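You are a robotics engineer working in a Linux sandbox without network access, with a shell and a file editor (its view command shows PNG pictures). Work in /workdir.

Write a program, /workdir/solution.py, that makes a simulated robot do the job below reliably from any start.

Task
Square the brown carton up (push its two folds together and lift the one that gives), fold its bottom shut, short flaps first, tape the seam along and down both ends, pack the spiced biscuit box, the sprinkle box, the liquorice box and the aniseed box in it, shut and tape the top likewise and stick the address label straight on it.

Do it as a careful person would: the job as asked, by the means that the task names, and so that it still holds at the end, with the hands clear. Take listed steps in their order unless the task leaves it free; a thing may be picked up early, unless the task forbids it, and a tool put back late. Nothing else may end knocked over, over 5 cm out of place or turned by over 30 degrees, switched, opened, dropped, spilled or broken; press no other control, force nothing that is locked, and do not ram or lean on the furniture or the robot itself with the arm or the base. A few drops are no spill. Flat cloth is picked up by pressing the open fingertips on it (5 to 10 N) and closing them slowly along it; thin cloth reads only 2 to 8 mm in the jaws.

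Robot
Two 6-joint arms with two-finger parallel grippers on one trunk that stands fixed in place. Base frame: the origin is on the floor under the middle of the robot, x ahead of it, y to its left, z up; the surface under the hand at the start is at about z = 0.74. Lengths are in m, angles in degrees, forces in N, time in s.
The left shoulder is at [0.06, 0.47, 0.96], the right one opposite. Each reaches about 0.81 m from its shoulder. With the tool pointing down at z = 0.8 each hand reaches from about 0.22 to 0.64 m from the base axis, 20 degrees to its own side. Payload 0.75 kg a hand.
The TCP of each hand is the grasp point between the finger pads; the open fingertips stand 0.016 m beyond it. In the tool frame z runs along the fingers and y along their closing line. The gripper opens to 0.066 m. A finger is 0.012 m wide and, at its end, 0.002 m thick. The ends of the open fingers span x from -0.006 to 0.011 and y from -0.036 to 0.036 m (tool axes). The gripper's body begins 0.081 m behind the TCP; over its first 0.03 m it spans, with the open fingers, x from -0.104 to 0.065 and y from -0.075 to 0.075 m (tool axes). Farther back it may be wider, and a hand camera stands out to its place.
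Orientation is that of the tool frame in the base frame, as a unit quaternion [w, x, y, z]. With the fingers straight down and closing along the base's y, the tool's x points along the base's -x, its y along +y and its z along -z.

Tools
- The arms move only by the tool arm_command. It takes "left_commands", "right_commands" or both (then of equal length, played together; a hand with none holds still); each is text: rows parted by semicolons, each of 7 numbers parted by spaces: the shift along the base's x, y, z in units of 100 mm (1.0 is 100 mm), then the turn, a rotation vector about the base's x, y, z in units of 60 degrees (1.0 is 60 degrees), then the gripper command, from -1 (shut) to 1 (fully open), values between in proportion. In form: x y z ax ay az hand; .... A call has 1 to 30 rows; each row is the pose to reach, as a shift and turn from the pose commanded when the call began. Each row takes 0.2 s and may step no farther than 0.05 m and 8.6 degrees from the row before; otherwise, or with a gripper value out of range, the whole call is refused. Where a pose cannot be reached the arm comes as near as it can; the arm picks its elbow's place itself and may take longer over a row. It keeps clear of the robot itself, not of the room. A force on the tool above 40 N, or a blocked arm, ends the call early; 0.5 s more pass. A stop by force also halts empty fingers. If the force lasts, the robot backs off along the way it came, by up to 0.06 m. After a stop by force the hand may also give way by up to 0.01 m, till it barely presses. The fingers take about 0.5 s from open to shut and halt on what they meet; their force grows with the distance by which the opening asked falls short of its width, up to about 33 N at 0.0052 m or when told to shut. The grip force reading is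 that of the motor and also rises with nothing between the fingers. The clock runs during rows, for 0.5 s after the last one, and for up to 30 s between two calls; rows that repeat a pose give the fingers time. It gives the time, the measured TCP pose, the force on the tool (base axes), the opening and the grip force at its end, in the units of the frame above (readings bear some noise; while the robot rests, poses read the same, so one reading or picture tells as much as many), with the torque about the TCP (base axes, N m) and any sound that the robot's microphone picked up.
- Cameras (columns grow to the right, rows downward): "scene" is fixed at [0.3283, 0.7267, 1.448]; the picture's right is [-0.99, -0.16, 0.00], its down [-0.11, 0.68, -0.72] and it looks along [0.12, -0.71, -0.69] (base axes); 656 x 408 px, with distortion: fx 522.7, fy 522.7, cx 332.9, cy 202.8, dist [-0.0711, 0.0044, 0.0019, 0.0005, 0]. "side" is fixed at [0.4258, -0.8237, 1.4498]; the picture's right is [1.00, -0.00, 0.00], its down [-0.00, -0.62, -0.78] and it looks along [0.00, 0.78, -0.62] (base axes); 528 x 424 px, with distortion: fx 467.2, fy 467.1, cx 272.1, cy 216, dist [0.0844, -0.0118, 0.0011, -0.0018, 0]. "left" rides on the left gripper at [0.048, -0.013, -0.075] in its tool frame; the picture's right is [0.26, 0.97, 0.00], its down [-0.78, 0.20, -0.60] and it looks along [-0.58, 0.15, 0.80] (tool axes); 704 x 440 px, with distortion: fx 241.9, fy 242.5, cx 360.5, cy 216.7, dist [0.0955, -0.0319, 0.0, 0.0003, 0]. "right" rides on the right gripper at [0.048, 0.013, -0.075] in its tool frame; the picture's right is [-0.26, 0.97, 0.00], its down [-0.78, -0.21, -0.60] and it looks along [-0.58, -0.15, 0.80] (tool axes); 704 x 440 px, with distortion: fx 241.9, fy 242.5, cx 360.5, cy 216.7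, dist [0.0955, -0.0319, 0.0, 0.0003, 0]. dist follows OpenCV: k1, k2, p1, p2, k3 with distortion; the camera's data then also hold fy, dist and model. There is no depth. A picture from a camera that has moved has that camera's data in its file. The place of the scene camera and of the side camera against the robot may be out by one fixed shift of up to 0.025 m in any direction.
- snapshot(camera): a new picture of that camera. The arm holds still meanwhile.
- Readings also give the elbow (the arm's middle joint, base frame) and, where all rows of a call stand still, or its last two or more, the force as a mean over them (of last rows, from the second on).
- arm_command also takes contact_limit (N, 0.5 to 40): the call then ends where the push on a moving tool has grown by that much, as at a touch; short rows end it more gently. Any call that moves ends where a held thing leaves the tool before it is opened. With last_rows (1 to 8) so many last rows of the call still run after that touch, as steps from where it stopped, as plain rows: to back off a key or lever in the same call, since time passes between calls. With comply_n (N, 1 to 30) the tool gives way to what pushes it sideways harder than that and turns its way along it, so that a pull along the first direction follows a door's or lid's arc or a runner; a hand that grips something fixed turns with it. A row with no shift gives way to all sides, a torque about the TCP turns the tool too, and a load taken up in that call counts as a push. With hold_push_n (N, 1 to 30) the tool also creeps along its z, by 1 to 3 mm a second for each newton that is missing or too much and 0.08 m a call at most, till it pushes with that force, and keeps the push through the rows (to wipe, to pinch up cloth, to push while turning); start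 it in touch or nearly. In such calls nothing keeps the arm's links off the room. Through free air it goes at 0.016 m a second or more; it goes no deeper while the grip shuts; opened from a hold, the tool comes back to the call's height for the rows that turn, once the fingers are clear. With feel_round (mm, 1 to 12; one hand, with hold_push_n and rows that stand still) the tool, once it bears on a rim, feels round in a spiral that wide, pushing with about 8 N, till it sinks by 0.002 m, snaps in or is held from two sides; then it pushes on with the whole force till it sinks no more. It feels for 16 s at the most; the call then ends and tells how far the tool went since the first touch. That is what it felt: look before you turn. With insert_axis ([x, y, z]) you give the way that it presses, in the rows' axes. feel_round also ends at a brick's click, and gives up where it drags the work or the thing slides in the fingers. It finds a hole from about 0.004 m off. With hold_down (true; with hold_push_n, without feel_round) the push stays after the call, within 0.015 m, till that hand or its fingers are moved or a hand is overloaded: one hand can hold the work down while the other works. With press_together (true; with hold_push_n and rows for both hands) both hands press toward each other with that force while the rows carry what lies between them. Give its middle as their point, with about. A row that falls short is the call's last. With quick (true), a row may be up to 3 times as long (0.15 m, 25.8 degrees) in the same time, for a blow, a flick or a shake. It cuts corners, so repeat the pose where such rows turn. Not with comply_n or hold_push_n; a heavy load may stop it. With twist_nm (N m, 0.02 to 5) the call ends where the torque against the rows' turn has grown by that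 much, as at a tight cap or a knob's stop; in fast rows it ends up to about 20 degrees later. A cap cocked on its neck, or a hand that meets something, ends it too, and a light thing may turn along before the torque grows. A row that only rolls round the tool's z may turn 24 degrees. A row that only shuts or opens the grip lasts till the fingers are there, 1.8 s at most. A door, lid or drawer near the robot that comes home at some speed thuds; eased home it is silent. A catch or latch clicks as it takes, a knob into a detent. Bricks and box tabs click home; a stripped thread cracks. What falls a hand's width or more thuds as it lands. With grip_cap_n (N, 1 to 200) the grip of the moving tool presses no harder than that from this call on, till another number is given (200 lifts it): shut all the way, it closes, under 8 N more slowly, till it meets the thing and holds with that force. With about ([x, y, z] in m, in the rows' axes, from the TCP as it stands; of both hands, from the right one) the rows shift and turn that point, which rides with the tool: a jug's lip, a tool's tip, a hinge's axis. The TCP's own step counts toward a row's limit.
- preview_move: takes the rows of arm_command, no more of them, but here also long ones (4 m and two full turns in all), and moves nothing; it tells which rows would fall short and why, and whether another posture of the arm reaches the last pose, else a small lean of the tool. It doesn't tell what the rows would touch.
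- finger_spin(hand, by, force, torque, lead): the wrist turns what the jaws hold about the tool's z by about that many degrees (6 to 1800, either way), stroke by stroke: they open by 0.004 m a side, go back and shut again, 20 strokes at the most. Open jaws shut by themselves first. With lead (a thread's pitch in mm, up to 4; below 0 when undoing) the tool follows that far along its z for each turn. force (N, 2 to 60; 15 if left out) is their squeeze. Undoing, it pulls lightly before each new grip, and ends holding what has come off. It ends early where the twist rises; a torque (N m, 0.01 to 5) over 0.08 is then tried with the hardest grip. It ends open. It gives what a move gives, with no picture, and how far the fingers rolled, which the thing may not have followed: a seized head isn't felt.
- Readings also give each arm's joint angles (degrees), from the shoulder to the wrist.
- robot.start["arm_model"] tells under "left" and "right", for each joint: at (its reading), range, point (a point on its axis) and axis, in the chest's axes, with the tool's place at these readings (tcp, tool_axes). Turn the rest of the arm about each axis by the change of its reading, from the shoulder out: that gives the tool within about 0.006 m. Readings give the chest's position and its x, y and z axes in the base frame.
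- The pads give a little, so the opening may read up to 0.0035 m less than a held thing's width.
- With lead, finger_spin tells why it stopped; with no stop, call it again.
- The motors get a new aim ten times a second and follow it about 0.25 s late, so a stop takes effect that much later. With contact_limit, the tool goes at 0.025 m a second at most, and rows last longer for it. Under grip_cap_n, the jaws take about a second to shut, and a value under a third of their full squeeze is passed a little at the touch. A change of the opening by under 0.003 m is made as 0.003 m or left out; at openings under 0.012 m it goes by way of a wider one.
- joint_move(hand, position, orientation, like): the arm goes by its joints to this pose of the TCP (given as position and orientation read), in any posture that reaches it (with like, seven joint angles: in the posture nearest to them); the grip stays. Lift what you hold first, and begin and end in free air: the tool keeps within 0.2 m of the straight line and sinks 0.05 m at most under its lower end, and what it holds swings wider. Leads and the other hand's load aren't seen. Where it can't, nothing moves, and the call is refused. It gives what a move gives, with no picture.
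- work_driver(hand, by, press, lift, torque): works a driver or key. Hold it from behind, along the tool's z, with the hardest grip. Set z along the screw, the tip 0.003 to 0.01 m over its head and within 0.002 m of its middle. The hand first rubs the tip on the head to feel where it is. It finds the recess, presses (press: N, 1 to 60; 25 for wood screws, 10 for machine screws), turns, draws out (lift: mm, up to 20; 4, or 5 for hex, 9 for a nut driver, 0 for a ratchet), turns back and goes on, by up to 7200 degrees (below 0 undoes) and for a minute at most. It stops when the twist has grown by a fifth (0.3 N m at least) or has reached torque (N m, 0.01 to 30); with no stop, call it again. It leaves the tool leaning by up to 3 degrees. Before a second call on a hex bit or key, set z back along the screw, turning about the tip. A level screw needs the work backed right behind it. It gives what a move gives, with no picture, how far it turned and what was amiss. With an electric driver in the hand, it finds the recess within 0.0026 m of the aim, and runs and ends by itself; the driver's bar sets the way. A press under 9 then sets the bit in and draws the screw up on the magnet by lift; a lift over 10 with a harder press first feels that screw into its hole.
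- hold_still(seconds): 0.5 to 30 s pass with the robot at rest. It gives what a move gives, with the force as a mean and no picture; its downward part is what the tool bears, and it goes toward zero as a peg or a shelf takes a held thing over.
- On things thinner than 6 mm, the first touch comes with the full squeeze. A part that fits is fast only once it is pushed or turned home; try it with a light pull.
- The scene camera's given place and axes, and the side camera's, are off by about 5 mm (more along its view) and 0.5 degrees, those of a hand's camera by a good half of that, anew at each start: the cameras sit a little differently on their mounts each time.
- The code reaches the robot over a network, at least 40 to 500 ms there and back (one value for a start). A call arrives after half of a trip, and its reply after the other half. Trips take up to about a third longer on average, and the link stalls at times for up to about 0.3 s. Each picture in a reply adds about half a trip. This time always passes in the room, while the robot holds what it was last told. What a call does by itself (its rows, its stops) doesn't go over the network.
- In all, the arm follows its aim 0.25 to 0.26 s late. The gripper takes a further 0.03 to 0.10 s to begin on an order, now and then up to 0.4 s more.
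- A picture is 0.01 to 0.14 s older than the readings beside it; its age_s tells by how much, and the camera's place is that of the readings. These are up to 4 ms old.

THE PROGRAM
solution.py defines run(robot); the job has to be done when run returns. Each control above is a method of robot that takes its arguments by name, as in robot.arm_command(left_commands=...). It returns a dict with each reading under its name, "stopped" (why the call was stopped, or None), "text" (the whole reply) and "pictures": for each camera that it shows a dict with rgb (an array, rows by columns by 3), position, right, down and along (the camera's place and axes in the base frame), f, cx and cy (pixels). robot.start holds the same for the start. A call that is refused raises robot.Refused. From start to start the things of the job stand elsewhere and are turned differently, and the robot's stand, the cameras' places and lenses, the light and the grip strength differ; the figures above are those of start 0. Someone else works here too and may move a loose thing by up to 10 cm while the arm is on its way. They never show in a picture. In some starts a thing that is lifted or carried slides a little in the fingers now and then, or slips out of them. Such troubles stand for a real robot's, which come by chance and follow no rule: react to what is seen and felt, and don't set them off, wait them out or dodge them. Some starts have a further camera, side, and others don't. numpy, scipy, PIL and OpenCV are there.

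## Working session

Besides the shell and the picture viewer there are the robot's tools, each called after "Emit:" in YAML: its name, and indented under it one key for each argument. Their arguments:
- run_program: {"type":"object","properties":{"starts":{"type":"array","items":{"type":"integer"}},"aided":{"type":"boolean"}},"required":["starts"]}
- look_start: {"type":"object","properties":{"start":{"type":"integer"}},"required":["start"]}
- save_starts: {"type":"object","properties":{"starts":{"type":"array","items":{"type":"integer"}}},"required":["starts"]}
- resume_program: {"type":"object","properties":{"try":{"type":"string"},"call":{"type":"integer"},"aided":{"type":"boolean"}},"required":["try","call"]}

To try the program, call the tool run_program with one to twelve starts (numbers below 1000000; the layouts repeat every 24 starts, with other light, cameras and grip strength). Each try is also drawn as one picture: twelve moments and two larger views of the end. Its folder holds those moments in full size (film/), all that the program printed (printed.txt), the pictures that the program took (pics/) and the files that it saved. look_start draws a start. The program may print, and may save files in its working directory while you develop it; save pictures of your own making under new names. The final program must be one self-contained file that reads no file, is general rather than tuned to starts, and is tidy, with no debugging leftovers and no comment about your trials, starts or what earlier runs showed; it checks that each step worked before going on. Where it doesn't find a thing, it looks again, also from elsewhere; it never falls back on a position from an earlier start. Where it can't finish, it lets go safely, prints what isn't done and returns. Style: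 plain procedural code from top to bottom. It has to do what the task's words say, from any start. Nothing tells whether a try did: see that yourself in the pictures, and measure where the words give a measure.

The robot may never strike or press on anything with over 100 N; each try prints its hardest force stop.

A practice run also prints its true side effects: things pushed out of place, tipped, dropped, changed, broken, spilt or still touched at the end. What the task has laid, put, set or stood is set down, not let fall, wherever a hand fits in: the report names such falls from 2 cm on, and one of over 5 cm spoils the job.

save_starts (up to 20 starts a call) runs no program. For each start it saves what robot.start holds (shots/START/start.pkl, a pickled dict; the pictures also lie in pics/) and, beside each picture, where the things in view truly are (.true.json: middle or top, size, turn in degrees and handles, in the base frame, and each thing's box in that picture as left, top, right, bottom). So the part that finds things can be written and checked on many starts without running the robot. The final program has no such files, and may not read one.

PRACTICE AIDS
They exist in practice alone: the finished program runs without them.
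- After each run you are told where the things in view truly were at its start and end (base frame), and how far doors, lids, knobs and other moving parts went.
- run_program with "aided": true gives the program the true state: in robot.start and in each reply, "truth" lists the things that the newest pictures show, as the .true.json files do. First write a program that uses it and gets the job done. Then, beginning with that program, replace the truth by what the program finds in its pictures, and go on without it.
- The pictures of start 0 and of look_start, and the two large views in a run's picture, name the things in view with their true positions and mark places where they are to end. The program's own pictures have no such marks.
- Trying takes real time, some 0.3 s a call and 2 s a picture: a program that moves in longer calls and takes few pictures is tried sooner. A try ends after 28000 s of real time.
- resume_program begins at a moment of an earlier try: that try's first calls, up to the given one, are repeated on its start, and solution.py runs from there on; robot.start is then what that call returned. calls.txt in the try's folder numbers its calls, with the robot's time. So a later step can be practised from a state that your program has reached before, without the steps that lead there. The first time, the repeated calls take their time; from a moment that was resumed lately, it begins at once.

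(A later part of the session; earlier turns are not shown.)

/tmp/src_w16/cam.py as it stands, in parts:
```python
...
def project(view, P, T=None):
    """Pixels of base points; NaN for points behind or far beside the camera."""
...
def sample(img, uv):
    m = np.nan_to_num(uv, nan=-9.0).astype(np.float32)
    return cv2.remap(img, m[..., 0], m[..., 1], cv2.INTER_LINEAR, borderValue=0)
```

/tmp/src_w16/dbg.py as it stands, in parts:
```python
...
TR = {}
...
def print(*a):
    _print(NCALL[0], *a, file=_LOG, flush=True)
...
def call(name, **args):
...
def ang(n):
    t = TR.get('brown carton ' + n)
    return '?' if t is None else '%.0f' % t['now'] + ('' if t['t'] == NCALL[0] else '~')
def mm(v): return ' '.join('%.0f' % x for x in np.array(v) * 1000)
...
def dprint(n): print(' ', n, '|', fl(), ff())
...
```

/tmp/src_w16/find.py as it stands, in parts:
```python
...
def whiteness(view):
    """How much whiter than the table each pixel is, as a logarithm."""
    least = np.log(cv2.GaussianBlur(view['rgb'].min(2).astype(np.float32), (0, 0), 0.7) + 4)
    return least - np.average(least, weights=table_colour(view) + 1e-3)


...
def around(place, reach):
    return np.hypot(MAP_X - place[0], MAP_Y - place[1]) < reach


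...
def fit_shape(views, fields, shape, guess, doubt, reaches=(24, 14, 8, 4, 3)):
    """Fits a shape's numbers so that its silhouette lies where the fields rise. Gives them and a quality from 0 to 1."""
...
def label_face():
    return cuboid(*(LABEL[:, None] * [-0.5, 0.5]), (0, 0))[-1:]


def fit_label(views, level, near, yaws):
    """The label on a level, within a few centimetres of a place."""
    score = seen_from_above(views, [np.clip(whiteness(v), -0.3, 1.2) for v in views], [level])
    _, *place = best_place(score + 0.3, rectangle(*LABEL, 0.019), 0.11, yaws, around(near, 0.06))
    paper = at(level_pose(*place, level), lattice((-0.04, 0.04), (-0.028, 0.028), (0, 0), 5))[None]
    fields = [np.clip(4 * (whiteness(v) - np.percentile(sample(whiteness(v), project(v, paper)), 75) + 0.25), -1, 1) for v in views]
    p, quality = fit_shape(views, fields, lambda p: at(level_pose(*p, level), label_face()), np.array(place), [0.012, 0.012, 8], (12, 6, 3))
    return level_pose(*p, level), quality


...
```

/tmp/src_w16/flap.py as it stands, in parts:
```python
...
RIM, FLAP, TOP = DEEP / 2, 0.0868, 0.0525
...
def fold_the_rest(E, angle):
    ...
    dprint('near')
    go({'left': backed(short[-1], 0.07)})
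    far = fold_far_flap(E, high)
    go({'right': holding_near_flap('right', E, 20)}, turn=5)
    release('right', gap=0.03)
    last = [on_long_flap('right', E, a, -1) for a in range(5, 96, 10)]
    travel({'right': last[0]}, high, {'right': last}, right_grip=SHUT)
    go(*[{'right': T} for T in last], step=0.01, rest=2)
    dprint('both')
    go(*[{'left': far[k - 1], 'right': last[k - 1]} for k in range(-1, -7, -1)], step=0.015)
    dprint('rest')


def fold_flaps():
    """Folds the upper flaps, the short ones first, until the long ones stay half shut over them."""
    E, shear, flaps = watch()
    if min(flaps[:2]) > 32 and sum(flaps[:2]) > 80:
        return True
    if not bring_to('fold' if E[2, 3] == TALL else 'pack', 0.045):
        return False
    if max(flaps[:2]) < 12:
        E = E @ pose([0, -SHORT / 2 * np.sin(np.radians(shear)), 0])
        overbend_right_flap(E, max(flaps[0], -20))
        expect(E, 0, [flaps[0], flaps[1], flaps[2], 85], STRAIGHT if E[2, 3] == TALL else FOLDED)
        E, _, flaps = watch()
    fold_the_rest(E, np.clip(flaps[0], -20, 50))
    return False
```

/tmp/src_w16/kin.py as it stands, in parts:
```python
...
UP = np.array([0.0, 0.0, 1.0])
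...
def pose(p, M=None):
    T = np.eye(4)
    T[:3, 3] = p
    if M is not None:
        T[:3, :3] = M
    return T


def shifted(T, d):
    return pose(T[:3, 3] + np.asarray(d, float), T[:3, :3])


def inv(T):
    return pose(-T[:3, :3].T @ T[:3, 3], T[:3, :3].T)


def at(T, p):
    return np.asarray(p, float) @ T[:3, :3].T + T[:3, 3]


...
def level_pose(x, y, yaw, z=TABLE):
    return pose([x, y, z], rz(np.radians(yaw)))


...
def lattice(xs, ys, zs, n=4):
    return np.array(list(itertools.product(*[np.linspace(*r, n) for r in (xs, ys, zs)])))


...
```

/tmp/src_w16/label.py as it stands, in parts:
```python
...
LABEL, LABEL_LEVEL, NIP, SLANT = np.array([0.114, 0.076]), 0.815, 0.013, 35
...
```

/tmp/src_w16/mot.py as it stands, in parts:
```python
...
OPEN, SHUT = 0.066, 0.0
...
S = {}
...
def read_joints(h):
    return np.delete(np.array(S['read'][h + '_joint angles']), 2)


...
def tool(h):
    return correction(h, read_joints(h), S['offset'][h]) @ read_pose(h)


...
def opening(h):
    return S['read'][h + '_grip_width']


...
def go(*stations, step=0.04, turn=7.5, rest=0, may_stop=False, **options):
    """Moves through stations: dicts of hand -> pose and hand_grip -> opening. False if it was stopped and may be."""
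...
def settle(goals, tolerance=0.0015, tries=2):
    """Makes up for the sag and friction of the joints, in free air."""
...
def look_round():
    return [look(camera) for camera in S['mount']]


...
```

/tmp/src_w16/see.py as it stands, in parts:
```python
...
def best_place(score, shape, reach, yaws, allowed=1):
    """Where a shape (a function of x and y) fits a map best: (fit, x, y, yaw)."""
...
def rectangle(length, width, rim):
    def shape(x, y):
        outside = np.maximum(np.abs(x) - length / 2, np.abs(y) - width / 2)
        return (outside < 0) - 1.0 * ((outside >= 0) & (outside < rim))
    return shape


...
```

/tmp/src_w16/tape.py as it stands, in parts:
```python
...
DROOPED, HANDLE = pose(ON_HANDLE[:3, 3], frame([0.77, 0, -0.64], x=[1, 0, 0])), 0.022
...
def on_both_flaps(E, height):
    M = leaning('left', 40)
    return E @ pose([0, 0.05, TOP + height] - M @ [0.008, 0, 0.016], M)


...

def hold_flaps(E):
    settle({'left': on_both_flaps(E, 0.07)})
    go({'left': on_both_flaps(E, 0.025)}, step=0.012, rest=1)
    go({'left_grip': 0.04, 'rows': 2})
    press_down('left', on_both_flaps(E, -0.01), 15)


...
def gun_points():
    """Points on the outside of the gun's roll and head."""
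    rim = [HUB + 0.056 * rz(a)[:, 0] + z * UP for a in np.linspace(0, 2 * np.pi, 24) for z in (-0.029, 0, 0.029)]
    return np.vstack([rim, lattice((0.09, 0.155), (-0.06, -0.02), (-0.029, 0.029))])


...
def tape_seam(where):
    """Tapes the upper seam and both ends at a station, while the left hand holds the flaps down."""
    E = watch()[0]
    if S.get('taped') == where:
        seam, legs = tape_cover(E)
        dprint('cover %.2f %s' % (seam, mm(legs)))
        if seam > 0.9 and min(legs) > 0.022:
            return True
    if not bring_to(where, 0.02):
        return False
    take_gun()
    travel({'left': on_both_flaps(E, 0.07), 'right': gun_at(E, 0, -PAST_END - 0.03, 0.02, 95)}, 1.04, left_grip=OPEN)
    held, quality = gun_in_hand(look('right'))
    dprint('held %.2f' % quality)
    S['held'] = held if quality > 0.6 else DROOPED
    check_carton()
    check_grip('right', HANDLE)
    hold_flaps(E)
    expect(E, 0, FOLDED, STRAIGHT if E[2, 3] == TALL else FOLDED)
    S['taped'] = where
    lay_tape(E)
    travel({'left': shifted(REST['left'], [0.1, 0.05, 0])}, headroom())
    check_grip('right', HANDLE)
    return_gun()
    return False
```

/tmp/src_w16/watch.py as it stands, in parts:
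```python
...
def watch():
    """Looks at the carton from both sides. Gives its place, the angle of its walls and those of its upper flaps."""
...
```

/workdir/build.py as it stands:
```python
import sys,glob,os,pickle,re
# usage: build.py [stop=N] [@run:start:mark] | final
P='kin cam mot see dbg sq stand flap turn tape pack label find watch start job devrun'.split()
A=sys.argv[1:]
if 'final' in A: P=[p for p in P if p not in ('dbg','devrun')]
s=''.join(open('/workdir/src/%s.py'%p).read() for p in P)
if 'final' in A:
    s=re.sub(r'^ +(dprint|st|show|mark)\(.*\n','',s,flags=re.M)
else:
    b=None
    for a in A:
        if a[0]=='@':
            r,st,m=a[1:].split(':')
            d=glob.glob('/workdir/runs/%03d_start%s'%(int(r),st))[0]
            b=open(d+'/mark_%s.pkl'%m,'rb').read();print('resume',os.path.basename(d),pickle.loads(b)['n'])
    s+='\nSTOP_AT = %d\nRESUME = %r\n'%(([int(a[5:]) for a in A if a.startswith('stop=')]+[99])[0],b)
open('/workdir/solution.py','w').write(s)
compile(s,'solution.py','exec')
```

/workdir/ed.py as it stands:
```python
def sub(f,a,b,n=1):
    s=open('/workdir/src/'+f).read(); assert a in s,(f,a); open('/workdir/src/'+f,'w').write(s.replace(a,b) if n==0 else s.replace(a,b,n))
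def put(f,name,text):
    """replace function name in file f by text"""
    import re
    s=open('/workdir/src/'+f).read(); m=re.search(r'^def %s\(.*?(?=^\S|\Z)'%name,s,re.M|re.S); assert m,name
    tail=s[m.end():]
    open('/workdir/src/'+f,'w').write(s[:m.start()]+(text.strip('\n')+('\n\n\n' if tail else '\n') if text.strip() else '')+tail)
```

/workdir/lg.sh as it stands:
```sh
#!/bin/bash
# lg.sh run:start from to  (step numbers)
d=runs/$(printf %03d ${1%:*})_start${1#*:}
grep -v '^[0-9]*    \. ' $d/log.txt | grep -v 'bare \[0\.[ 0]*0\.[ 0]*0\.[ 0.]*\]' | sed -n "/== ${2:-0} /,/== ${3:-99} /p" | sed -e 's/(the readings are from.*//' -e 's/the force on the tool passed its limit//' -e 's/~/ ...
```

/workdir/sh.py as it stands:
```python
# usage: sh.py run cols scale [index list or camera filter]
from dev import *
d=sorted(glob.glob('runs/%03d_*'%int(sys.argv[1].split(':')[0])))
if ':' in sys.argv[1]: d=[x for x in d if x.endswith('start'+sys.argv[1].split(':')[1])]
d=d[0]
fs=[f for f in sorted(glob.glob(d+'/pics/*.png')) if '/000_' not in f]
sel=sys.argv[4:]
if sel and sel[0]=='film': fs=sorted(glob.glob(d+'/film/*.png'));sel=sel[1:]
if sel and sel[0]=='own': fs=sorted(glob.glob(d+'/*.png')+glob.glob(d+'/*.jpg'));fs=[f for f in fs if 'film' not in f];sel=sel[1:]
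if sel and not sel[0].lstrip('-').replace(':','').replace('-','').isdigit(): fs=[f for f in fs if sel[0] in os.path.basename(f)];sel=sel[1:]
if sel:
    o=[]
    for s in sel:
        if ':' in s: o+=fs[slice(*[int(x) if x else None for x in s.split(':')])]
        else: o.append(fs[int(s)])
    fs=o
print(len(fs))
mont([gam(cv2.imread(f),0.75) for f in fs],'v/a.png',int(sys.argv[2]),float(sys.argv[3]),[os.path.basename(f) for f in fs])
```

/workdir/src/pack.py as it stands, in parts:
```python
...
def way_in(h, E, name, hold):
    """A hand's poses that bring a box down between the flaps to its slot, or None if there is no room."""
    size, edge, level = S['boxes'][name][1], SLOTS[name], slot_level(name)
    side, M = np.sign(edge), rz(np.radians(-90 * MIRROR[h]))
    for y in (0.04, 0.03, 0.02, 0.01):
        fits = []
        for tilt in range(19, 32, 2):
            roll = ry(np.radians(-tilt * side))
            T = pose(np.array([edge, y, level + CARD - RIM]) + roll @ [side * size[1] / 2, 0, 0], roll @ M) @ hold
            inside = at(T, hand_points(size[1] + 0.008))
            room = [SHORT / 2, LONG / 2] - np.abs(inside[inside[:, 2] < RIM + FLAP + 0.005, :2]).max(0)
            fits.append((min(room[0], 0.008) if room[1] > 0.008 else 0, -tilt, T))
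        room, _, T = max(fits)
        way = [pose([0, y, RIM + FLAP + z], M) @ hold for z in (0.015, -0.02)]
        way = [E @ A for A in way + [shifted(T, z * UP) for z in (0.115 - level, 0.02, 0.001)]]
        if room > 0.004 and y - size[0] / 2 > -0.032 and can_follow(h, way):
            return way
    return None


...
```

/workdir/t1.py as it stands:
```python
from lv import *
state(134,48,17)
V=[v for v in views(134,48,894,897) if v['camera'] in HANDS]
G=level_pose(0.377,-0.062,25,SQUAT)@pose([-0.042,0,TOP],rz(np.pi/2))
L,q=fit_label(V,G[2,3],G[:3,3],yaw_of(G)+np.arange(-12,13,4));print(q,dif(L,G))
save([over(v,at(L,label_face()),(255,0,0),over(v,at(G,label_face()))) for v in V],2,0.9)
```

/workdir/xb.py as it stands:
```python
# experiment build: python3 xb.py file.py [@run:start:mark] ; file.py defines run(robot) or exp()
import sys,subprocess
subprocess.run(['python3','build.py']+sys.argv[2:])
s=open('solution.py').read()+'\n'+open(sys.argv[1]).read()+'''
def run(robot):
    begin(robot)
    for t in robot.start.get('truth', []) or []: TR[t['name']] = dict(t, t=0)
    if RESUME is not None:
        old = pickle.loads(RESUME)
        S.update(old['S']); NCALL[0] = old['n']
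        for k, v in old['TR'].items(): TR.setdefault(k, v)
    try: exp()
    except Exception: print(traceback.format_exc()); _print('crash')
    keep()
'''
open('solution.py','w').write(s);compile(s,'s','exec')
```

```bash
cd /workdir && cut -c1-120 runs/136_start36/log.txt | tail -62
```

```text
269   > -0 54 139 / 66 | C[330 -163 876] y-41 t90 w89 L88 R88 F44 B46 F[-3  8 -2][-7 -2 -8]
270   > -2 52 104 / 66 | C[330 -163 876] y-41 t90 w89 L88 R88 F56 B56 F[ 1 -1  5][-7 -2 -8]
271   > -2 52 103 / 40 | C[330 -163 876] y-41 t90 w89 L89 R89 F62 B62 F[0 1 4][-6 -3 -7]
272   > -2 54 98 / 40 | C[330 -163 876] y-41 t90 w89 L89 R89 F65 B66 F[ 0 -2  6][-5 -1 -6]
273   > -1 54 94 / 40 | C[331 -162 876] y-41 t90 w89 L89 R89 F68 B69 F[0 2 6][-6 -2 -7]
274   > -1 54 91 / 40 | C[331 -162 876] y-41 t90 w89 L89 R89 F70 B71 F[-2  0  8][-6 -2 -7]
275   > -2 53 87 / 39 | C[331 -162 876] y-41 t90 w89 L89 R89 F74 B74 F[-1  0  8][-6 -2 -7]
276   > -1 53 81 / 39 | C[331 -162 876] y-41 t90 w89 L89 R89 F78 B79 F[-1  0  9][-5 -1 -6]
277   > 0 53 77 / 39 | C[331 -162 876] y-41 t90 w89 L89 R89 F81 B82 F[-1 -2  8][-4 -2 -6]
278   > 1 53 71 / 39 | C[332 -162 876] y-41 t90 w89 L90 R90 F87 B87 F[ 0 -2  8][-4 -2 -6]
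279   > 1 53 67 / 39 | C[332 -162 876] y-41 t90 w89 L90 R90 F90 B90 F[ 1  1 12][-5 -1 -6]
280   > 0 53 67 / 39 | C[331 -162 876] y-41 t90 w89 L90 R90 F90 B90 F[ 0 -2 15][-4  0 -5]
281   > -1 53 66 / 39 | C[330 -163 876] y-41 t90 w89 L90 R90 F90 B90 F[-2  3 17][-4 -2 -7]
281   held down | C[330 -163 876] y-41 t90 w89 L90 R90 F90 B90 F[-2  3 17][-4 -2 -7]
282   > -1 53 66 / 39 | C[330 -164 876] y-41 t90 w89 L90 R90 F90 B90 F[-2  2 16][ 0  0 -1]
283   > -1 53 66 / 39 | C[330 -164 876] y-41 t90 w89 L90 R90 F90 B90 F[-2  2 17][ 0  0 -8]
284   > -3 54 134 / 66 | C[329 -165 876] y-42 t90 w89 L88 R88 F52 B53 F[ 0 -1 -3][ 1 -1 -8]
285   > 0 54 141 / 66 | C[329 -165 876] y-42 t90 w89 L88 R88 F52 B53 F[ 1 -3 -1][ 1  0 -7]
286   > -2 53 102 / 66 | C[329 -165 876] y-42 t90 w89 L88 R88 F58 B57 F[ 0 -1  3][ 1  1 -6]
287   > -2 53 101 / 40 | C[329 -165 876] y-42 t90 w89 L89 R89 F63 B63 F[ 1 -2  5][ 2  0 -6]
288   > -0 53 98 / 40 | C[329 -165 876] y-42 t90 w89 L89 R89 F66 B64 F[ 1 -1  5][ 2  0 -7]
289   > 1 53 94 / 40 | C[329 -165 876] y-42 t90 w89 L89 R89 F70 B67 F[1 0 6][ 2  0 -7]
290   > 0 54 89 / 40 | C[329 -165 876] y-42 t90 w89 L89 R89 F73 B71 F[ 2 -1  7][ 2 -1 -6]
291   > -1 53 84 / 40 | C[329 -165 876] y-42 t90 w89 L89 R89 F76 B76 F[0 0 8][ 3  0 -5]
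292   > -2 54 80 / 40 | C[329 -165 876] y-42 t90 w89 L89 R89 F80 B79 F[ 0 -2  8][ 2  0 -6]
293   > -1 54 76 / 39 | C[329 -164 876] y-42 t90 w89 L90 R90 F83 B83 F[ 1 -3  8][ 2  1 -6]
294   > -1 54 69 / 39 | C[330 -164 876] y-42 t90 w89 L90 R90 F89 B89 F[0 0 9][ 2  0 -7]
295   > -1 54 67 / 39 | C[330 -164 876] y-42 t90 w89 L90 R90 F90 B90 F[-2  1 14][ 2  0 -6]
296   > -1 53 67 / 40 | C[330 -164 876] y-42 t90 w89 L90 R90 F90 B90 F[-3  2 15][ 2 -1 -6]
297   > -1 53 67 / 40 | C[329 -165 876] y-42 t90 w89 L90 R90 F90 B90 F[-4  4 16][ 2  0 -6]
297   held down | C[329 -165 876] y-42 t90 w89 L90 R90 F90 B90 F[-4  4 16][ 2  0 -6]
298   > -1 53 67 / 40 | C[329 -165 876] y-42 t90 w89 L90 R90 F90 B90 F[-4  4 15][ 0  1 -1]
299   > -1 53 67 / 40 | C[329 -165 876] y-42 t90 w89 L90 R90 F90 B90 F[-4  4 16][ 1  0 -8]
300   > -2 55 133 / 66 | C[329 -165 876] y-42 t90 w89 L88 R88 F52 B53 F[ 0  0 -3][ 2  0 -7]
301   > -0 53 141 / 66 | C[329 -165 876] y-42 t90 w89 L88 R88 F52 B53 F[ 2 -3 -2][ 1  0 -8]
302   > -2 53 103 / 66 | C[329 -165 876] y-42 t90 w89 L89 R89 F57 B57 F[ 0 -1  5][ 2  1 -7]
303   > -2 52 102 / 40 | C[330 -165 876] y-42 t90 w89 L89 R89 F63 B63 F[ 1 -1  5][ 2  0 -6]
304   > 0 54 97 / 40 | C[330 -165 876] y-42 t90 w89 L89 R89 F67 B65 F[3 0 5][ 2 -1 -6]
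305   > -0 54 94 / 40 | C[330 -165 876] y-42 t90 w89 L89 R89 F69 B67 F[0 0 6][ 2  0 -6]
306   > -0 54 88 / 40 | C[330 -165 876] y-42 t90 w89 L89 R89 F74 B73 F[0 2 6][ 2  0 -6]
307   > -0 54 84 / 39 | C[330 -165 876] y-42 t90 w89 L89 R89 F76 B76 F[ 0 -1  7][ 1  0 -6]
308   > -1 53 79 / 39 | C[330 -165 876] y-42 t90 w89 L89 R89 F80 B80 F[0 0 7][ 2  0 -6]
309   > -1 53 76 / 39 | C[330 -165 876] y-42 t90 w89 L90 R90 F83 B83 F[0 0 8][ 2  1 -6]
310   > -1 53 69 / 39 | C[330 -165 876] y-42 t90 w89 L90 R90 F88 B88 F[0 0 8][ 1  2 -5]
311   > -1 53 67 / 39 | C[330 -165 876] y-42 t90 w89 L90 R90 F90 B90 F[-1 -1 13][ 2  0 -6]
312   > -0 53 67 / 39 | C[330 -165 876] y-42 t90 w89 L90 R90 F90 B90 F[-3  3 13][ 2  1 -6]
313   > -1 53 67 / 39 | C[330 -165 876] y-42 t90 w89 L90 R90 F90 B90 F[-4  3 16][ 3  0 -5]
313   held down | C[330 -165 876] y-42 t90 w89 L90 R90 F90 B90 F[-4  3 16][ 3  0 -5]
314   > -1 53 67 / 39 | C[330 -165 876] y-42 t90 w88 L90 R90 F90 B90 F[-2  4 18][ 0  1 -1]
315   > -1 53 67 / 39 | C[330 -165 876] y-42 t90 w88 L90 R90 F90 B90 F[-2  3 17][ 0  0 -8]
316   > -2 57 134 / 65 | C[330 -164 876] y-42 t90 w88 L88 R89 F53 B53 F[ 0  1 -3][ 1 -1 -6]
```

```bash
cd /workdir && sed -n 262,286p runs/134_start36/calls.txt | tr '\n' ';'; cat > x1.py <<'EOF'
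def exp():
    look_round()
    dprint('> %s / %s' % (mm(at(inv(S['E']), tool('left')[:3, 3])), '%.0f' % (1000 * opening('left'))))
    print(read_joints('left').round(), read_joints('right').round())
EOF
python3 xb.py x1.py @135:36:a
```

```text
262 402.8 s arm_command;263 405.9 s arm_command;264 411.4 s arm_command;265 411.5 s snapshot;266 411.7 s snapshot;267 411.8 s snapshot;268 411.9 s snapshot;269 411.9 s snapshot;270 412.9 s arm_command;271 413.9 s arm_command;272 415.5 s arm_command;273 416.7 s arm_command;274 417.6 s arm_command;275 418.6 s arm_command;276 419.6 s arm_command;277 420.5 s arm_command;278 421.5 s arm_command;279 422.4 s arm_command;280 423.4 s arm_command;281 424.3 s arm_command;282 425.3 s arm_command;283 426.2 s arm_command;284 428.8 s arm_command;285 429.9 s arm_command;286 430.9 s arm_command;resume 135_start36 267
```

Emit:
resume_program:
  try: "134_start36"
  call: 273
  aided: true

```text
start 36: the program ran to its end; ended at 417 s after 4 calls; force stops 0; side effects: parcel back bottom is still touched; parcel gun is still touched; picture: runs/137_start36/film.png
truly, at the start (base frame, m): brown carton middle [0.286, -0.036, 0.742], turned -90.0 degrees; spiced biscuit box middle [0.284, 0.355, 0.76], turned -101.0 degrees; brown carton inside top [0.241, -0.036, 0.828], turned -90.0 degrees; sprinkle box middle [0.309, 0.18, 0.76], turned 111.0 degrees; liquorice box middle [0.524, 0.142, 0.755], turned -66.0 degrees; aniseed box middle [0.502, 0.004, 0.756], turned -58.0 degrees; address label middle [0.641, -0.363, 0.815], turned -111.0 degrees; brown carton back top flap middle [0.379, -0.206, 0.752], turned to 0.0 degrees (shut 90.0, open 0.0); brown carton back wall middle [0.285, -0.206, 0.752], turned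 to 178.0 degrees (shut 90.0, open 0.0); brown carton front top flap middle [0.38, -0.037, 0.742], turned to 0.0 degrees (shut 90.0, open 0.0); brown carton back bottom flap middle [0.192, -0.206, 0.752], turned to 0.0 degrees (shut 90.0, open 0.0); brown carton left top flap middle [0.376, -0.001, 0.749], turned to 0.0 degrees (shut 90.0, open 0.0); blue tape gun middle [0.35, -0.4, 0.769], turned -14.0 degrees; brown carton left wall middle [0.286, -0.001, 0.749], turned to 2.0 degrees (shut 90.0, open 0.0); brown carton front bottom flap middle [0.192, -0.036, 0.742], turned to 0.0 degrees (shut 90.0, open 0.0); brown carton left bottom flap middle [0.196, -0.001, 0.749], turned to 0.0 degrees (shut 90.0, open 0.0)
truly, at the end (base frame, m): brown carton middle [0.319, -0.185, 0.876], turned -38.0 degrees; spiced biscuit box middle [0.284, 0.355, 0.76], turned -101.0 degrees; sprinkle box middle [0.428, 0.324, 0.76], turned 158.0 degrees; liquorice box middle [0.469, 0.425, 0.755], turned -6.0 degrees; aniseed box middle [0.546, 0.283, 0.756], turned 68.0 degrees; address label middle [0.641, -0.363, 0.815], turned -111.0 degrees; brown carton back bottom flap middle [0.408, -0.074, 0.956], turned to 47.9 degrees (shut 90.0, open 0.0); blue tape gun middle [0.554, -0.255, 1.085], turned -162.0 degrees; brown carton left bottom flap middle [0.31, -0.069, 0.925], turned to 87.8 degrees (shut 90.0, open 0.0); brown carton front bottom flap middle [0.337, -0.161, 0.958], turned to 44.5 degrees (shut 90.0, open 0.0); brown carton left wall middle [0.277, -0.042, 0.876], turned to 89.0 degrees (shut 90.0, open 0.0); brown carton back wall middle [0.427, -0.049, 0.876], turned to 91.0 degrees (shut 90.0, open 0.0); brown carton right bottom flap middle [0.436, -0.165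, 0.925], turned to 88.0 degrees (shut 90.0, open 0.0); brown carton right wall middle [0.469, -0.191, 0.876], turned to 89.0 degrees (shut 90.0, open 0.0); brown carton left top flap middle [0.277, -0.042, 0.787], turned to -0.0 degrees (shut 90.0, open 0.0); brown carton back top flap middle [0.427, -0.05, 0.783], turned to 0.7 degrees (shut 90.0, open 0.0)
truly, parts that move: brown carton back top flap turns from 90 (shut) to 0 (open) degrees: 0 at the start, 0 to 0.7 on the way, 0.7 at the end; brown carton back wall turns from 90 (shut) to 0 (open) degrees: 178 at the start, 91 to 178 on the way, 91 at the end; brown carton front top flap turns from 90 (shut) to 0 (open) degrees: 0 at the start, 0 to 0.9 on the way, 0.9 at the end; brown carton back bottom flap turns from 90 (shut) to 0 (open) degrees: 0 at the start, 0 to 47.9 on the way, 47.9 at the end; brown carton left top flap turns from 90 (shut) to 0 (open) degrees: 0 at the start, 0 to 0 on the way, -0 at the end; brown carton left wall turns from 90 (shut) to 0 (open) degrees: 2 at the start, 2 to 89 on the way, 89 at the end; brown carton front bottom flap turns from 90 (shut) to 0 (open) degrees: 0 at the start, 0 to 64.2 on the way, 44.5 at the end; brown carton left bottom flap turns from 90 (shut) to 0 (open) degrees: 0 at the start, 0 to 88.7 on the way, 87.8 at the end
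```

```bash
cd /workdir && cut -c1-150 runs/137_start36/log.txt | tail; python3 sh.py 137:36 2 0.9
```

```text
271   > 3 53 100 / 41 | C[319 -185 876] y-38 t90 w89 L88 R88 F44 B48 F[0 0 3][-5 -2 -7]
271 [ 67.  27.  77. -25.  39.  41.] [ 17.  14.  67.  26.  65. -37.]
4
```

View /workdir/v/a.png

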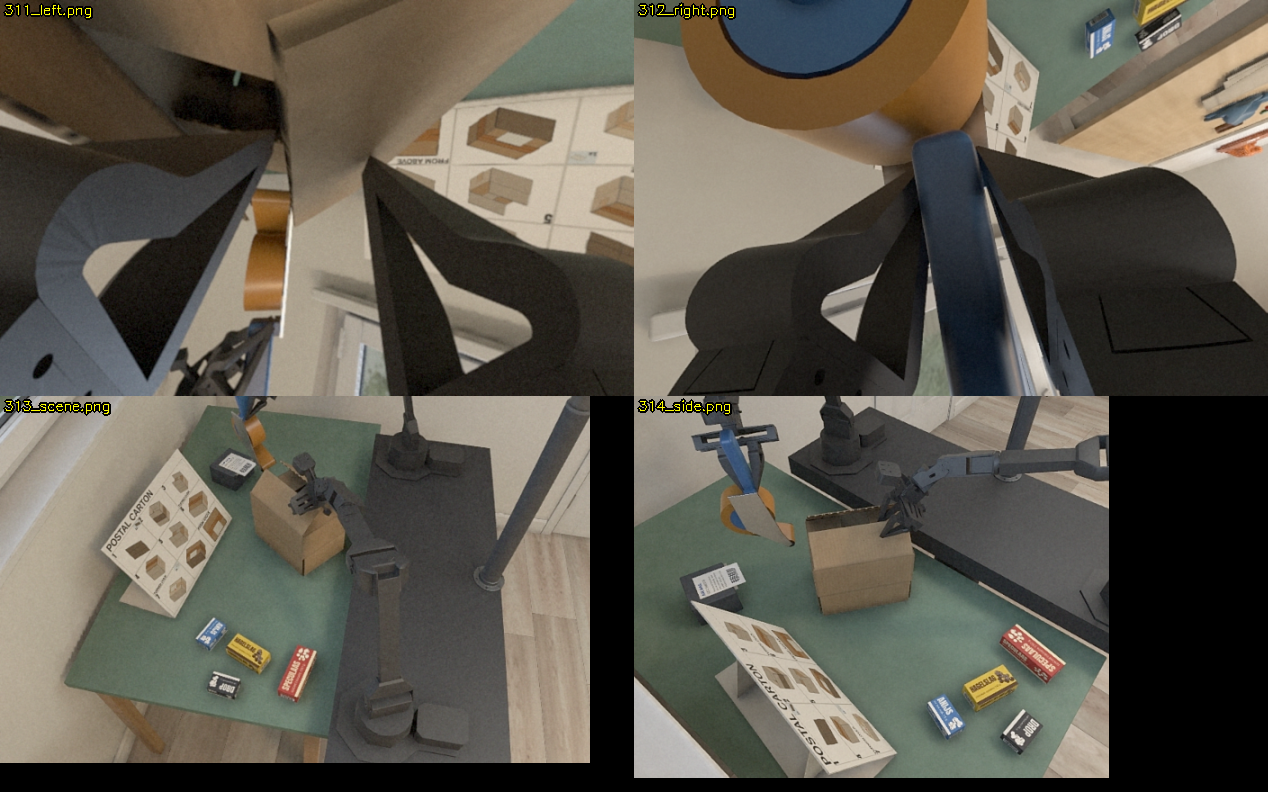

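```bash
cd /workdir && cat > e1.py <<'EOF'
from ed import *
put('tape.py','hold_flaps','''def hold_flaps(E, flaps):
    """The left fingertips come down astride the gap and close along the long flaps' arcs, so that the carton does not slide."""
    gap = FLAP / 2 * np.sin(np.radians(flaps[:2])) @ [1, -1] * E[:3, 0]
    settle({'left': shifted(on_both_flaps(E, 0.07), gap)})
    for height, share, width in ((0.05, 1, OPEN), (0.04, 0.8, 0.058), (0.03, 0.5, 0.049), (0.02, 0.2, 0.04)):
        go({'left': shifted(on_both_flaps(E, height), share * gap), 'left_grip': width}, step=0.01, rest=1)
    dprint('astride')
    press_down('left', on_both_flaps(E, -0.01), 15)
    dprint('pressed')
''')
sub('tape.py','''    E = watch()[0]
    if S.get('taped')''','''    E, _, flaps = watch()
    if S.get('taped')''')
sub('tape.py','    hold_flaps(E)\n','    hold_flaps(E, flaps)\n')
sub('flap.py','''    dprint('both')
''','''    go({'left': shifted(far[-1], -0.01 * UP)}, rest=1)
    dprint('both')
    call('hold_still', seconds=10)
''')
sub('find.py','''    _, *place = best_place(score + 0.3, rectangle(*LABEL, 0.019), 0.11, yaws, around(near, 0.06))
    paper = at(level_pose(*place, level), lattice((-0.04, 0.04), (-0.028, 0.028), (0, 0), 5))[None]
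    fields = [np.clip(4 * (whiteness(v) - np.percentile(sample(whiteness(v), project(v, paper)), 75) + 0.25), -1, 1) for v in views]
    p, quality = fit_shape(views, fields, lambda p: at(level_pose(*p, level), label_face()), np.array(place), [0.012, 0.012, 8], (12, 6, 3))
''','''    fits = []
    for place in (best_place(score + 0.3, rectangle(*LABEL, 0.019), 0.11, yaws, around(near, 0.06))[1:], (*near[:2], np.mean(yaws))):
        paper = at(level_pose(*place, level), lattice((-0.04, 0.04), (-0.028, 0.028), (0, 0), 5))[None]
        fields = [np.clip(4 * (whiteness(v) - np.percentile(sample(whiteness(v), project(v, paper)), 75)) + 1, -1, 1) for v in views]
        fits.append(fit_shape(views, fields, lambda p: at(level_pose(*p, level), label_face()), np.array(place),
                              [0.012, 0.012, 8], (12, 6, 3)))
    p, quality = max(fits, key=lambda fit: fit[1])
''')
EOF
python3 e1.py && python3 t1.py && cat > x1.py <<'EOF'
def truthE():
    c = TR['brown carton']; return level_pose(*c['centre'][:2], c['yaw'] + 90, 0)
def exp():
    S['what'] = 'tape the bottom'
    S['carried']['right'] = {'width': HANDLE, 'points': at(inv(DROOPED), gun_points()), 'put back': return_gun}
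    rel = inv(truthE()) @ S['E']
    global press_down
    press_down = lambda *a: None
    for off in (5, -5, 8, -8, 11):
        E0 = truthE() @ rel
        E = E0 @ pose([off / 1000, 0, 0])
        flaps = np.array([float(ang(k + ' bottom flap').strip('~')) for k in ('front', 'back')])
        hold_flaps(E, flaps)
        print('off', off, flaps, 'slid', mm((inv(E0) @ truthE() @ rel)[:2, 3]))
        go({'left': tool('left')}, {'left': on_both_flaps(E, 0.075), 'left_grip': OPEN}, step=0.01, rest=2)
EOF
python3 xb.py x1.py @135:36:a
```

```text
0.8780487804878049  -4   2   0.2
resume 135_start36 267
```

Emit:
resume_program:
  try: "135_start36"
  call: 267
  aided: true

```text
start 36: the program ran to its end; ended at 456 s after 35 calls; force stops 0; side effects: parcel gun is still touched; picture: runs/138_start36/film.png
truly, at the start (base frame, m): brown carton middle [0.286, -0.036, 0.742], turned -90.0 degrees; spiced biscuit box middle [0.284, 0.355, 0.76], turned -101.0 degrees; brown carton inside top [0.241, -0.036, 0.828], turned -90.0 degrees; sprinkle box middle [0.309, 0.18, 0.76], turned 111.0 degrees; liquorice box middle [0.524, 0.142, 0.755], turned -66.0 degrees; aniseed box middle [0.502, 0.004, 0.756], turned -58.0 degrees; address label middle [0.641, -0.363, 0.815], turned -111.0 degrees; brown carton back top flap middle [0.379, -0.206, 0.752], turned to 0.0 degrees (shut 90.0, open 0.0); brown carton back wall middle [0.285, -0.206, 0.752], turned to 178.0 degrees (shut 90.0, open 0.0); brown carton front top flap middle [0.38, -0.037, 0.742], turned to 0.0 degrees (shut 90.0, open 0.0); brown carton back bottom flap middle [0.192, -0.206, 0.752], turned to 0.0 degrees (shut 90.0, open 0.0); brown carton left top flap middle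 [0.376, -0.001, 0.749], turned to 0.0 degrees (shut 90.0, open 0.0); blue tape gun middle [0.35, -0.4, 0.769], turned -14.0 degrees; brown carton left wall middle [0.286, -0.001, 0.749], turned to 2.0 degrees (shut 90.0, open 0.0); brown carton front bottom flap middle [0.192, -0.036, 0.742], turned to 0.0 degrees (shut 90.0, open 0.0); brown carton left bottom flap middle [0.196, -0.001, 0.749], turned to 0.0 degrees (shut 90.0, open 0.0)
truly, at the end (base frame, m): brown carton middle [0.317, -0.186, 0.876], turned -38.0 degrees; spiced biscuit box middle [0.284, 0.355, 0.76], turned -101.0 degrees; sprinkle box middle [0.428, 0.324, 0.76], turned 158.0 degrees; liquorice box middle [0.469, 0.425, 0.755], turned -6.0 degrees; aniseed box middle [0.546, 0.283, 0.756], turned 68.0 degrees; address label middle [0.641, -0.363, 0.815], turned -111.0 degrees; blue tape gun middle [0.552, -0.257, 1.085], turned -152.0 degrees; brown carton back bottom flap middle [0.406, -0.075, 0.957], turned to 46.3 degrees (shut 90.0, open 0.0); brown carton left bottom flap middle [0.309, -0.07, 0.925], turned to 87.1 degrees (shut 90.0, open 0.0); brown carton front bottom flap middle [0.335, -0.163, 0.958], turned to 44.2 degrees (shut 90.0, open 0.0); brown carton left wall middle [0.275, -0.043, 0.876], turned to 89.6 degrees (shut 90.0, open 0.0); brown carton back wall middle [0.425, -0.05, 0.876], turned to 90.4 degrees (shut 90.0, open 0.0); brown carton right bottom flap middle [0.433, -0.167, 0.925], turned to 87.3 degrees (shut 90.0, open 0.0); brown carton right wall middle [0.467, -0.194, 0.876], turned to 89.6 degrees (shut 90.0, open 0.0); brown carton left top flap middle [0.275, -0.043, 0.787], turned to -0.0 degrees (shut 90.0, open 0.0); brown carton back top flap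 middle [0.425, -0.051, 0.783], turned to 0.5 degrees (shut 90.0, open 0.0)
truly, parts that move: brown carton back top flap turns from 90 (shut) to 0 (open) degrees: 0 at the start, 0 to 0.6 on the way, 0.5 at the end; brown carton back wall turns from 90 (shut) to 0 (open) degrees: 178 at the start, 90 to 178 on the way, 90.4 at the end; brown carton front top flap turns from 90 (shut) to 0 (open) degrees: 0 at the start, 0 to 0 on the way, 0 at the end; brown carton back bottom flap turns from 90 (shut) to 0 (open) degrees: 0 at the start, 0 to 64.2 on the way, 46.3 at the end; brown carton left top flap turns from 90 (shut) to 0 (open) degrees: 0 at the start, 0 to 0 on the way, -0 at the end; brown carton left wall turns from 90 (shut) to 0 (open) degrees: 2 at the start, 2 to 90 on the way, 89.6 at the end; brown carton front bottom flap turns from 90 (shut) to 0 (open) degrees: 0 at the start, 0 to 60.8 on the way, 44.2 at the end; brown carton left bottom flap turns from 90 (shut) to 0 (open) degrees: 0 at the start, 0 to 88.4 on the way, 87.1 at the end
```

```bash
cd /workdir && cut -c1-120 runs/138_start36/log.txt | grep -v pressed | tail -22
```

```text
273   astride | C[325 -174 876] y-40 t90 w89 L88 R88 F44 B58 F[1 0 4][-5 -2 -6]
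273 off 5 [44. 46.] slid -12 -2
280   astride | C[322 -178 876] y-39 t90 w89 L88 R88 F61 B64 F[ 0 -2  6][-4 -3 -6]
280 off -5 [44. 46.] slid 0 0
287   astride | C[319 -187 876] y-38 t90 w89 L88 R88 F44 B58 F[1 0 4][-1 -1 -5]
287 off 8 [44. 46.] slid -7 -2
294   astride | C[319 -186 876] y-38 t90 w90 L88 R88 F57 B46 F[ 1 -1  4][-2 -1 -4]
294 off -8 [44. 46.] slid 7 -1
301   astride | C[318 -184 876] y-39 t90 w90 L87 R88 F45 B54 F[ 1 -1  4][-1  0 -5]
301 off 11 [45. 45.] slid -8 -2
```

```bash
cd /workdir && python3 build.py stop=9 @134:36:7
```

```text
resume 134_start36 179
```

Emit:
resume_program:
  try: "134_start36"
  call: 179
  aided: true

```text
start 36: the program ran to its end; ended at 736 s after 306 calls; force stops 1, the hardest at 46 N; side effects: none; picture: runs/139_start36/film.png
truly, at the start (base frame, m): brown carton middle [0.286, -0.036, 0.742], turned -90.0 degrees; spiced biscuit box middle [0.284, 0.355, 0.76], turned -101.0 degrees; brown carton inside top [0.241, -0.036, 0.828], turned -90.0 degrees; sprinkle box middle [0.309, 0.18, 0.76], turned 111.0 degrees; liquorice box middle [0.524, 0.142, 0.755], turned -66.0 degrees; aniseed box middle [0.502, 0.004, 0.756], turned -58.0 degrees; address label middle [0.641, -0.363, 0.815], turned -111.0 degrees; brown carton back top flap middle [0.379, -0.206, 0.752], turned to 0.0 degrees (shut 90.0, open 0.0); brown carton back wall middle [0.285, -0.206, 0.752], turned to 178.0 degrees (shut 90.0, open 0.0); brown carton front top flap middle [0.38, -0.037, 0.742], turned to 0.0 degrees (shut 90.0, open 0.0); brown carton back bottom flap middle [0.192, -0.206, 0.752], turned to 0.0 degrees (shut 90.0, open 0.0); brown carton left top flap middle [0.376, -0.001, 0.749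], turned to 0.0 degrees (shut 90.0, open 0.0); blue tape gun middle [0.35, -0.4, 0.769], turned -14.0 degrees; brown carton left wall middle [0.286, -0.001, 0.749], turned to 2.0 degrees (shut 90.0, open 0.0); brown carton front bottom flap middle [0.192, -0.036, 0.742], turned to 0.0 degrees (shut 90.0, open 0.0); brown carton left bottom flap middle [0.196, -0.001, 0.749], turned to 0.0 degrees (shut 90.0, open 0.0)
truly, at the end (base frame, m): brown carton middle [0.331, -0.162, 0.876], turned -43.0 degrees; spiced biscuit box middle [0.284, 0.355, 0.76], turned -101.0 degrees; brown carton inside top [0.39, -0.099, 0.921], turned -43.0 degrees; sprinkle box middle [0.428, 0.324, 0.76], turned 158.0 degrees; liquorice box middle [0.469, 0.425, 0.755], turned -6.0 degrees; aniseed box middle [0.546, 0.283, 0.756], turned 68.0 degrees; address label middle [0.641, -0.363, 0.815], turned -111.0 degrees; brown carton front bottom flap middle [0.36, -0.131, 0.927], turned to 90.2 degrees (shut 90.0, open 0.0); brown carton right bottom flap middle [0.448, -0.153, 0.923], turned to 90.0 degrees (shut 90.0, open 0.0); brown carton right wall middle [0.479, -0.183, 0.876], turned to 89.4 degrees (shut 90.0, open 0.0); brown carton back bottom flap middle [0.421, -0.068, 0.927], turned to 90.3 degrees (shut 90.0, open 0.0); brown carton left bottom flap middle [0.333, -0.046, 0.923], turned to 90.0 degrees (shut 90.0, open 0.0); brown carton front top flap middle [0.331, -0.162, 0.783], turned to 0.8 degrees (shut 90.0, open 0.0); blue tape gun middle [0.404, -0.41, 0.769], turned -28.0 degrees; brown carton right top flap middle [0.479, -0.183, 0.787], turned to 0.0 degrees (shut 90.0, open 0.0); brown carton left wall middle [0.302, -0.016, 0.876], turned to 89.4 degrees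 (shut 90.0, open 0.0)
truly, parts that move: brown carton back top flap turns from 90 (shut) to 0 (open) degrees: 0 at the start, -0.9 to 8.1 on the way, 0.6 at the end; brown carton back wall turns from 90 (shut) to 0 (open) degrees: 178 at the start, 45 to 178 on the way, 90.6 at the end; brown carton front top flap turns from 90 (shut) to 0 (open) degrees: 0 at the start, -0.2 to 4.1 on the way, 0.8 at the end; brown carton back bottom flap turns from 90 (shut) to 0 (open) degrees: 0 at the start, -13.2 to 90.3 on the way, 90.3 at the end; brown carton left top flap turns from 90 (shut) to 0 (open) degrees: 0 at the start, 0 to 0 on the way, -0 at the end; brown carton left wall turns from 90 (shut) to 0 (open) degrees: 2 at the start, 2 to 135 on the way, 89.4 at the end; brown carton front bottom flap turns from 90 (shut) to 0 (open) degrees: 0 at the start, -3.5 to 90.3 on the way, 90.2 at the end; brown carton left bottom flap turns from 90 (shut) to 0 (open) degrees: 0 at the start, -0.7 to 95.7 on the way, 90 at the end
```

```bash
cd /workdir && ./lg.sh 139:36 | cut -c1-150 | tail -32
```

```text
(no output)
```

```bash
cd /workdir && ./lg.sh 139:36 7 | cut -c1-150 | tail -52
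```

```text
179 == 7 fold the bottom shut t=264
184 watch q0.91 tall [341 -102] y20 a-10 [1 1 1 -2] ERR -2 1 y0.4 | C[261 -118 876] y-70 t90 w80 L0 R-0 F-0 B1 F[3 -1 1][6 0 2]
193 grasp 2.3 | C[264 -117 876] y-71 t90 w80 L-1 R-0 F1 B1 F[0 -3 4][1 1 2]
194 first | C[265 -116 876] y-71 t90 w85 L-1 R58 F-0 B-5 F[-1 1 5][2 -7 6]
195 R90 | C[268 -115 876] y-69 t90 w91 L-1 R80 F0 B-2 F[0 -1 4][-4 -8 2]
196 Rmax | C[263 -117 876] y-72 t90 w86 L-1 R142 F-0 B-2 F[1 -5 2][0 14 7]
198 Rrest | C[260 -119 876] y-71 t90 w88 L-1 R80 F0 B-1 F[2 -5 0][4 4 0]
203 watch q0.90 tall [336 -92] y19 a-2 [2 -2 0 85] ERR -3 2 y0.8 | C[260 -119 876] y-71 t90 w88 L-1 R80 F0 B-1 F[-5 2 -2][2 0 -2]
212 grasp 2.6 | C[260 -119 877] y-71 t90 w88 L-1 R80 F1 B-1 F[-1 1 1][0 0 0]
213 L | C[266 -120 876] y-74 t90 w89 L83 R80 F-4 B-2 F[2 -3 8][5 1 1]
214 L | C[265 -120 876] y-74 t90 w90 L94 R80 F-4 B-2 F[2 0 5][4 1 1]
215 near | C[278 -111 876] y-72 t90 w88 L96 R81 F31 B-2 F[1 0 8][-4 -4 14]
219 far -4 -3 12 | C[255 -129 876] y-64 t90 w89 L89 R89 F48 B80 F[1 -1 7][-1 -2 3]
224 both | C[255 -126 876] y-64 t90 w88 L90 R90 F90 B90 F[0 1 8][-2 1 6]
226 rest | C[252 -134 876] y-61 t90 w89 L88 R88 F52 B53 F[-1 0 -3][5 3 0]
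231 watch q0.92 tall [321 -91] y29 a-1 [54 52 82 85] ERR -3 2 y0.6 | C[252 -134 876] y-61 t90 w89 L88 R88 F52 B53 F[0 0 -2][-4 0 -2]
231 == 8 tape the bottom t=361
239 caged left | C[252 -131 876] y-60 t90 w89 L88 R88 F52 B53 F[-3 5 0][-3 -5 -1]
240 shoved | C[329 -162 876] y-43 t90 w89 L88 R88 F52 B53 F[-3 4 -1][-5 -2 -1]
246 watch q0.94 tall [382 -99] y47 a-1 [52 53 82 84] ERR -3 1 y0.6 | C[329 -162 876] y-43 t90 w89 L88 R88 F52 B53 F[-6 2 -3][-6 -1 -2]
251 search tape gun 0.99 | C[329 -162 876] y-43 t90 w89 L88 R88 F52 B53 F[-5 1 -1][3 1 2]
256 gun 0.99 1 | C[329 -162 876] y-43 t90 w89 L88 R88 F52 B53 F[-4 1 -2][1 0 2]
260 grasp 21.8 | C[329 -162 876] y-43 t90 w89 L88 R88 F52 B53 F[-2 1 0][-1 1 0]
267 gun 0.98 7 | C[329 -162 876] y-43 t90 w89 L88 R88 F52 B53 F[-2 0 0][0 0 2]
271 grasp 21.8 | C[329 -162 876] y-43 t90 w89 L88 R88 F52 B53 F[-2 1 1][-1 -1 0]
275 held 0.88 | C[329 -162 876] y-43 t90 w89 L88 R88 F52 B53 F[0 0 2][-6 -2 -7]
285 astride | C[330 -160 876] y-43 t90 w90 L88 R88 F63 B65 F[1 -1 5][-2 -1 -5]
294 pressed | C[328 -162 876] y-43 t90 w90 L90 R90 F90 B90 F[-2 3 17][-2 0 -4]
362 watch q0.94 tall [383 -98] y47 a-1 [87 88 87 88] ERR -3 0 y0.4 | C[330 -160 876] y-43 t90 w89 L90 R90 F90 B90 F[-5 2 -2][-7 0 -3]
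365 cover 0.83 45 45 | C[330 -160 876] y-43 t90 w89 L90 R90 F90 B90 F[4 -2 3][-8 0 -3]
370 watch q0.91 tall [383 -98] y47 a-1 [88 86 88 87] ERR -3 0 y0.5 | C[330 -160 876] y-43 t90 w89 L90 R90 F90 B90 F[-6 2 -2][7 0 1]
375 search tape gun 0.99 | C[330 -160 876] y-43 t90 w89 L90 R90 F90 B90 F[-3 2 -1][2 1 0]
380 gun 0.98 1 | C[330 -160 876] y-43 t90 w89 L90 R90 F90 B90 F[-2 2 -1][0 1 2]
385 grasp 22.4 | C[330 -160 876] y-43 t90 w89 L90 R90 F90 B90 F[-3 1 0][0 -1 1]
389 held 0.91 | C[330 -160 876] y-43 t90 w89 L90 R90 F90 B90 F[0 -2 3][-5 -3 -5]
399 astride | C[330 -160 876] y-43 t90 w89 L90 R90 F90 B90 F[0 -1 3][-3 0 -4]
409 pressed | C[330 -160 876] y-43 t90 w89 L90 R90 F90 B90 F[0 1 16][-2 0 -4]
476 watch q0.90 tall [384 -99] y47 a-1 [88 87 87 87] ERR -3 1 y0.5 | C[331 -162 876] y-43 t90 w89 L90 R90 F90 B90 F[-6 3 -2][-6 1 -1]
479 cover 1.00 45 45 | C[331 -162 876] y-43 t90 w89 L90 R90 F90 B90 F[5 -2 2][-8 -1 -3]
```

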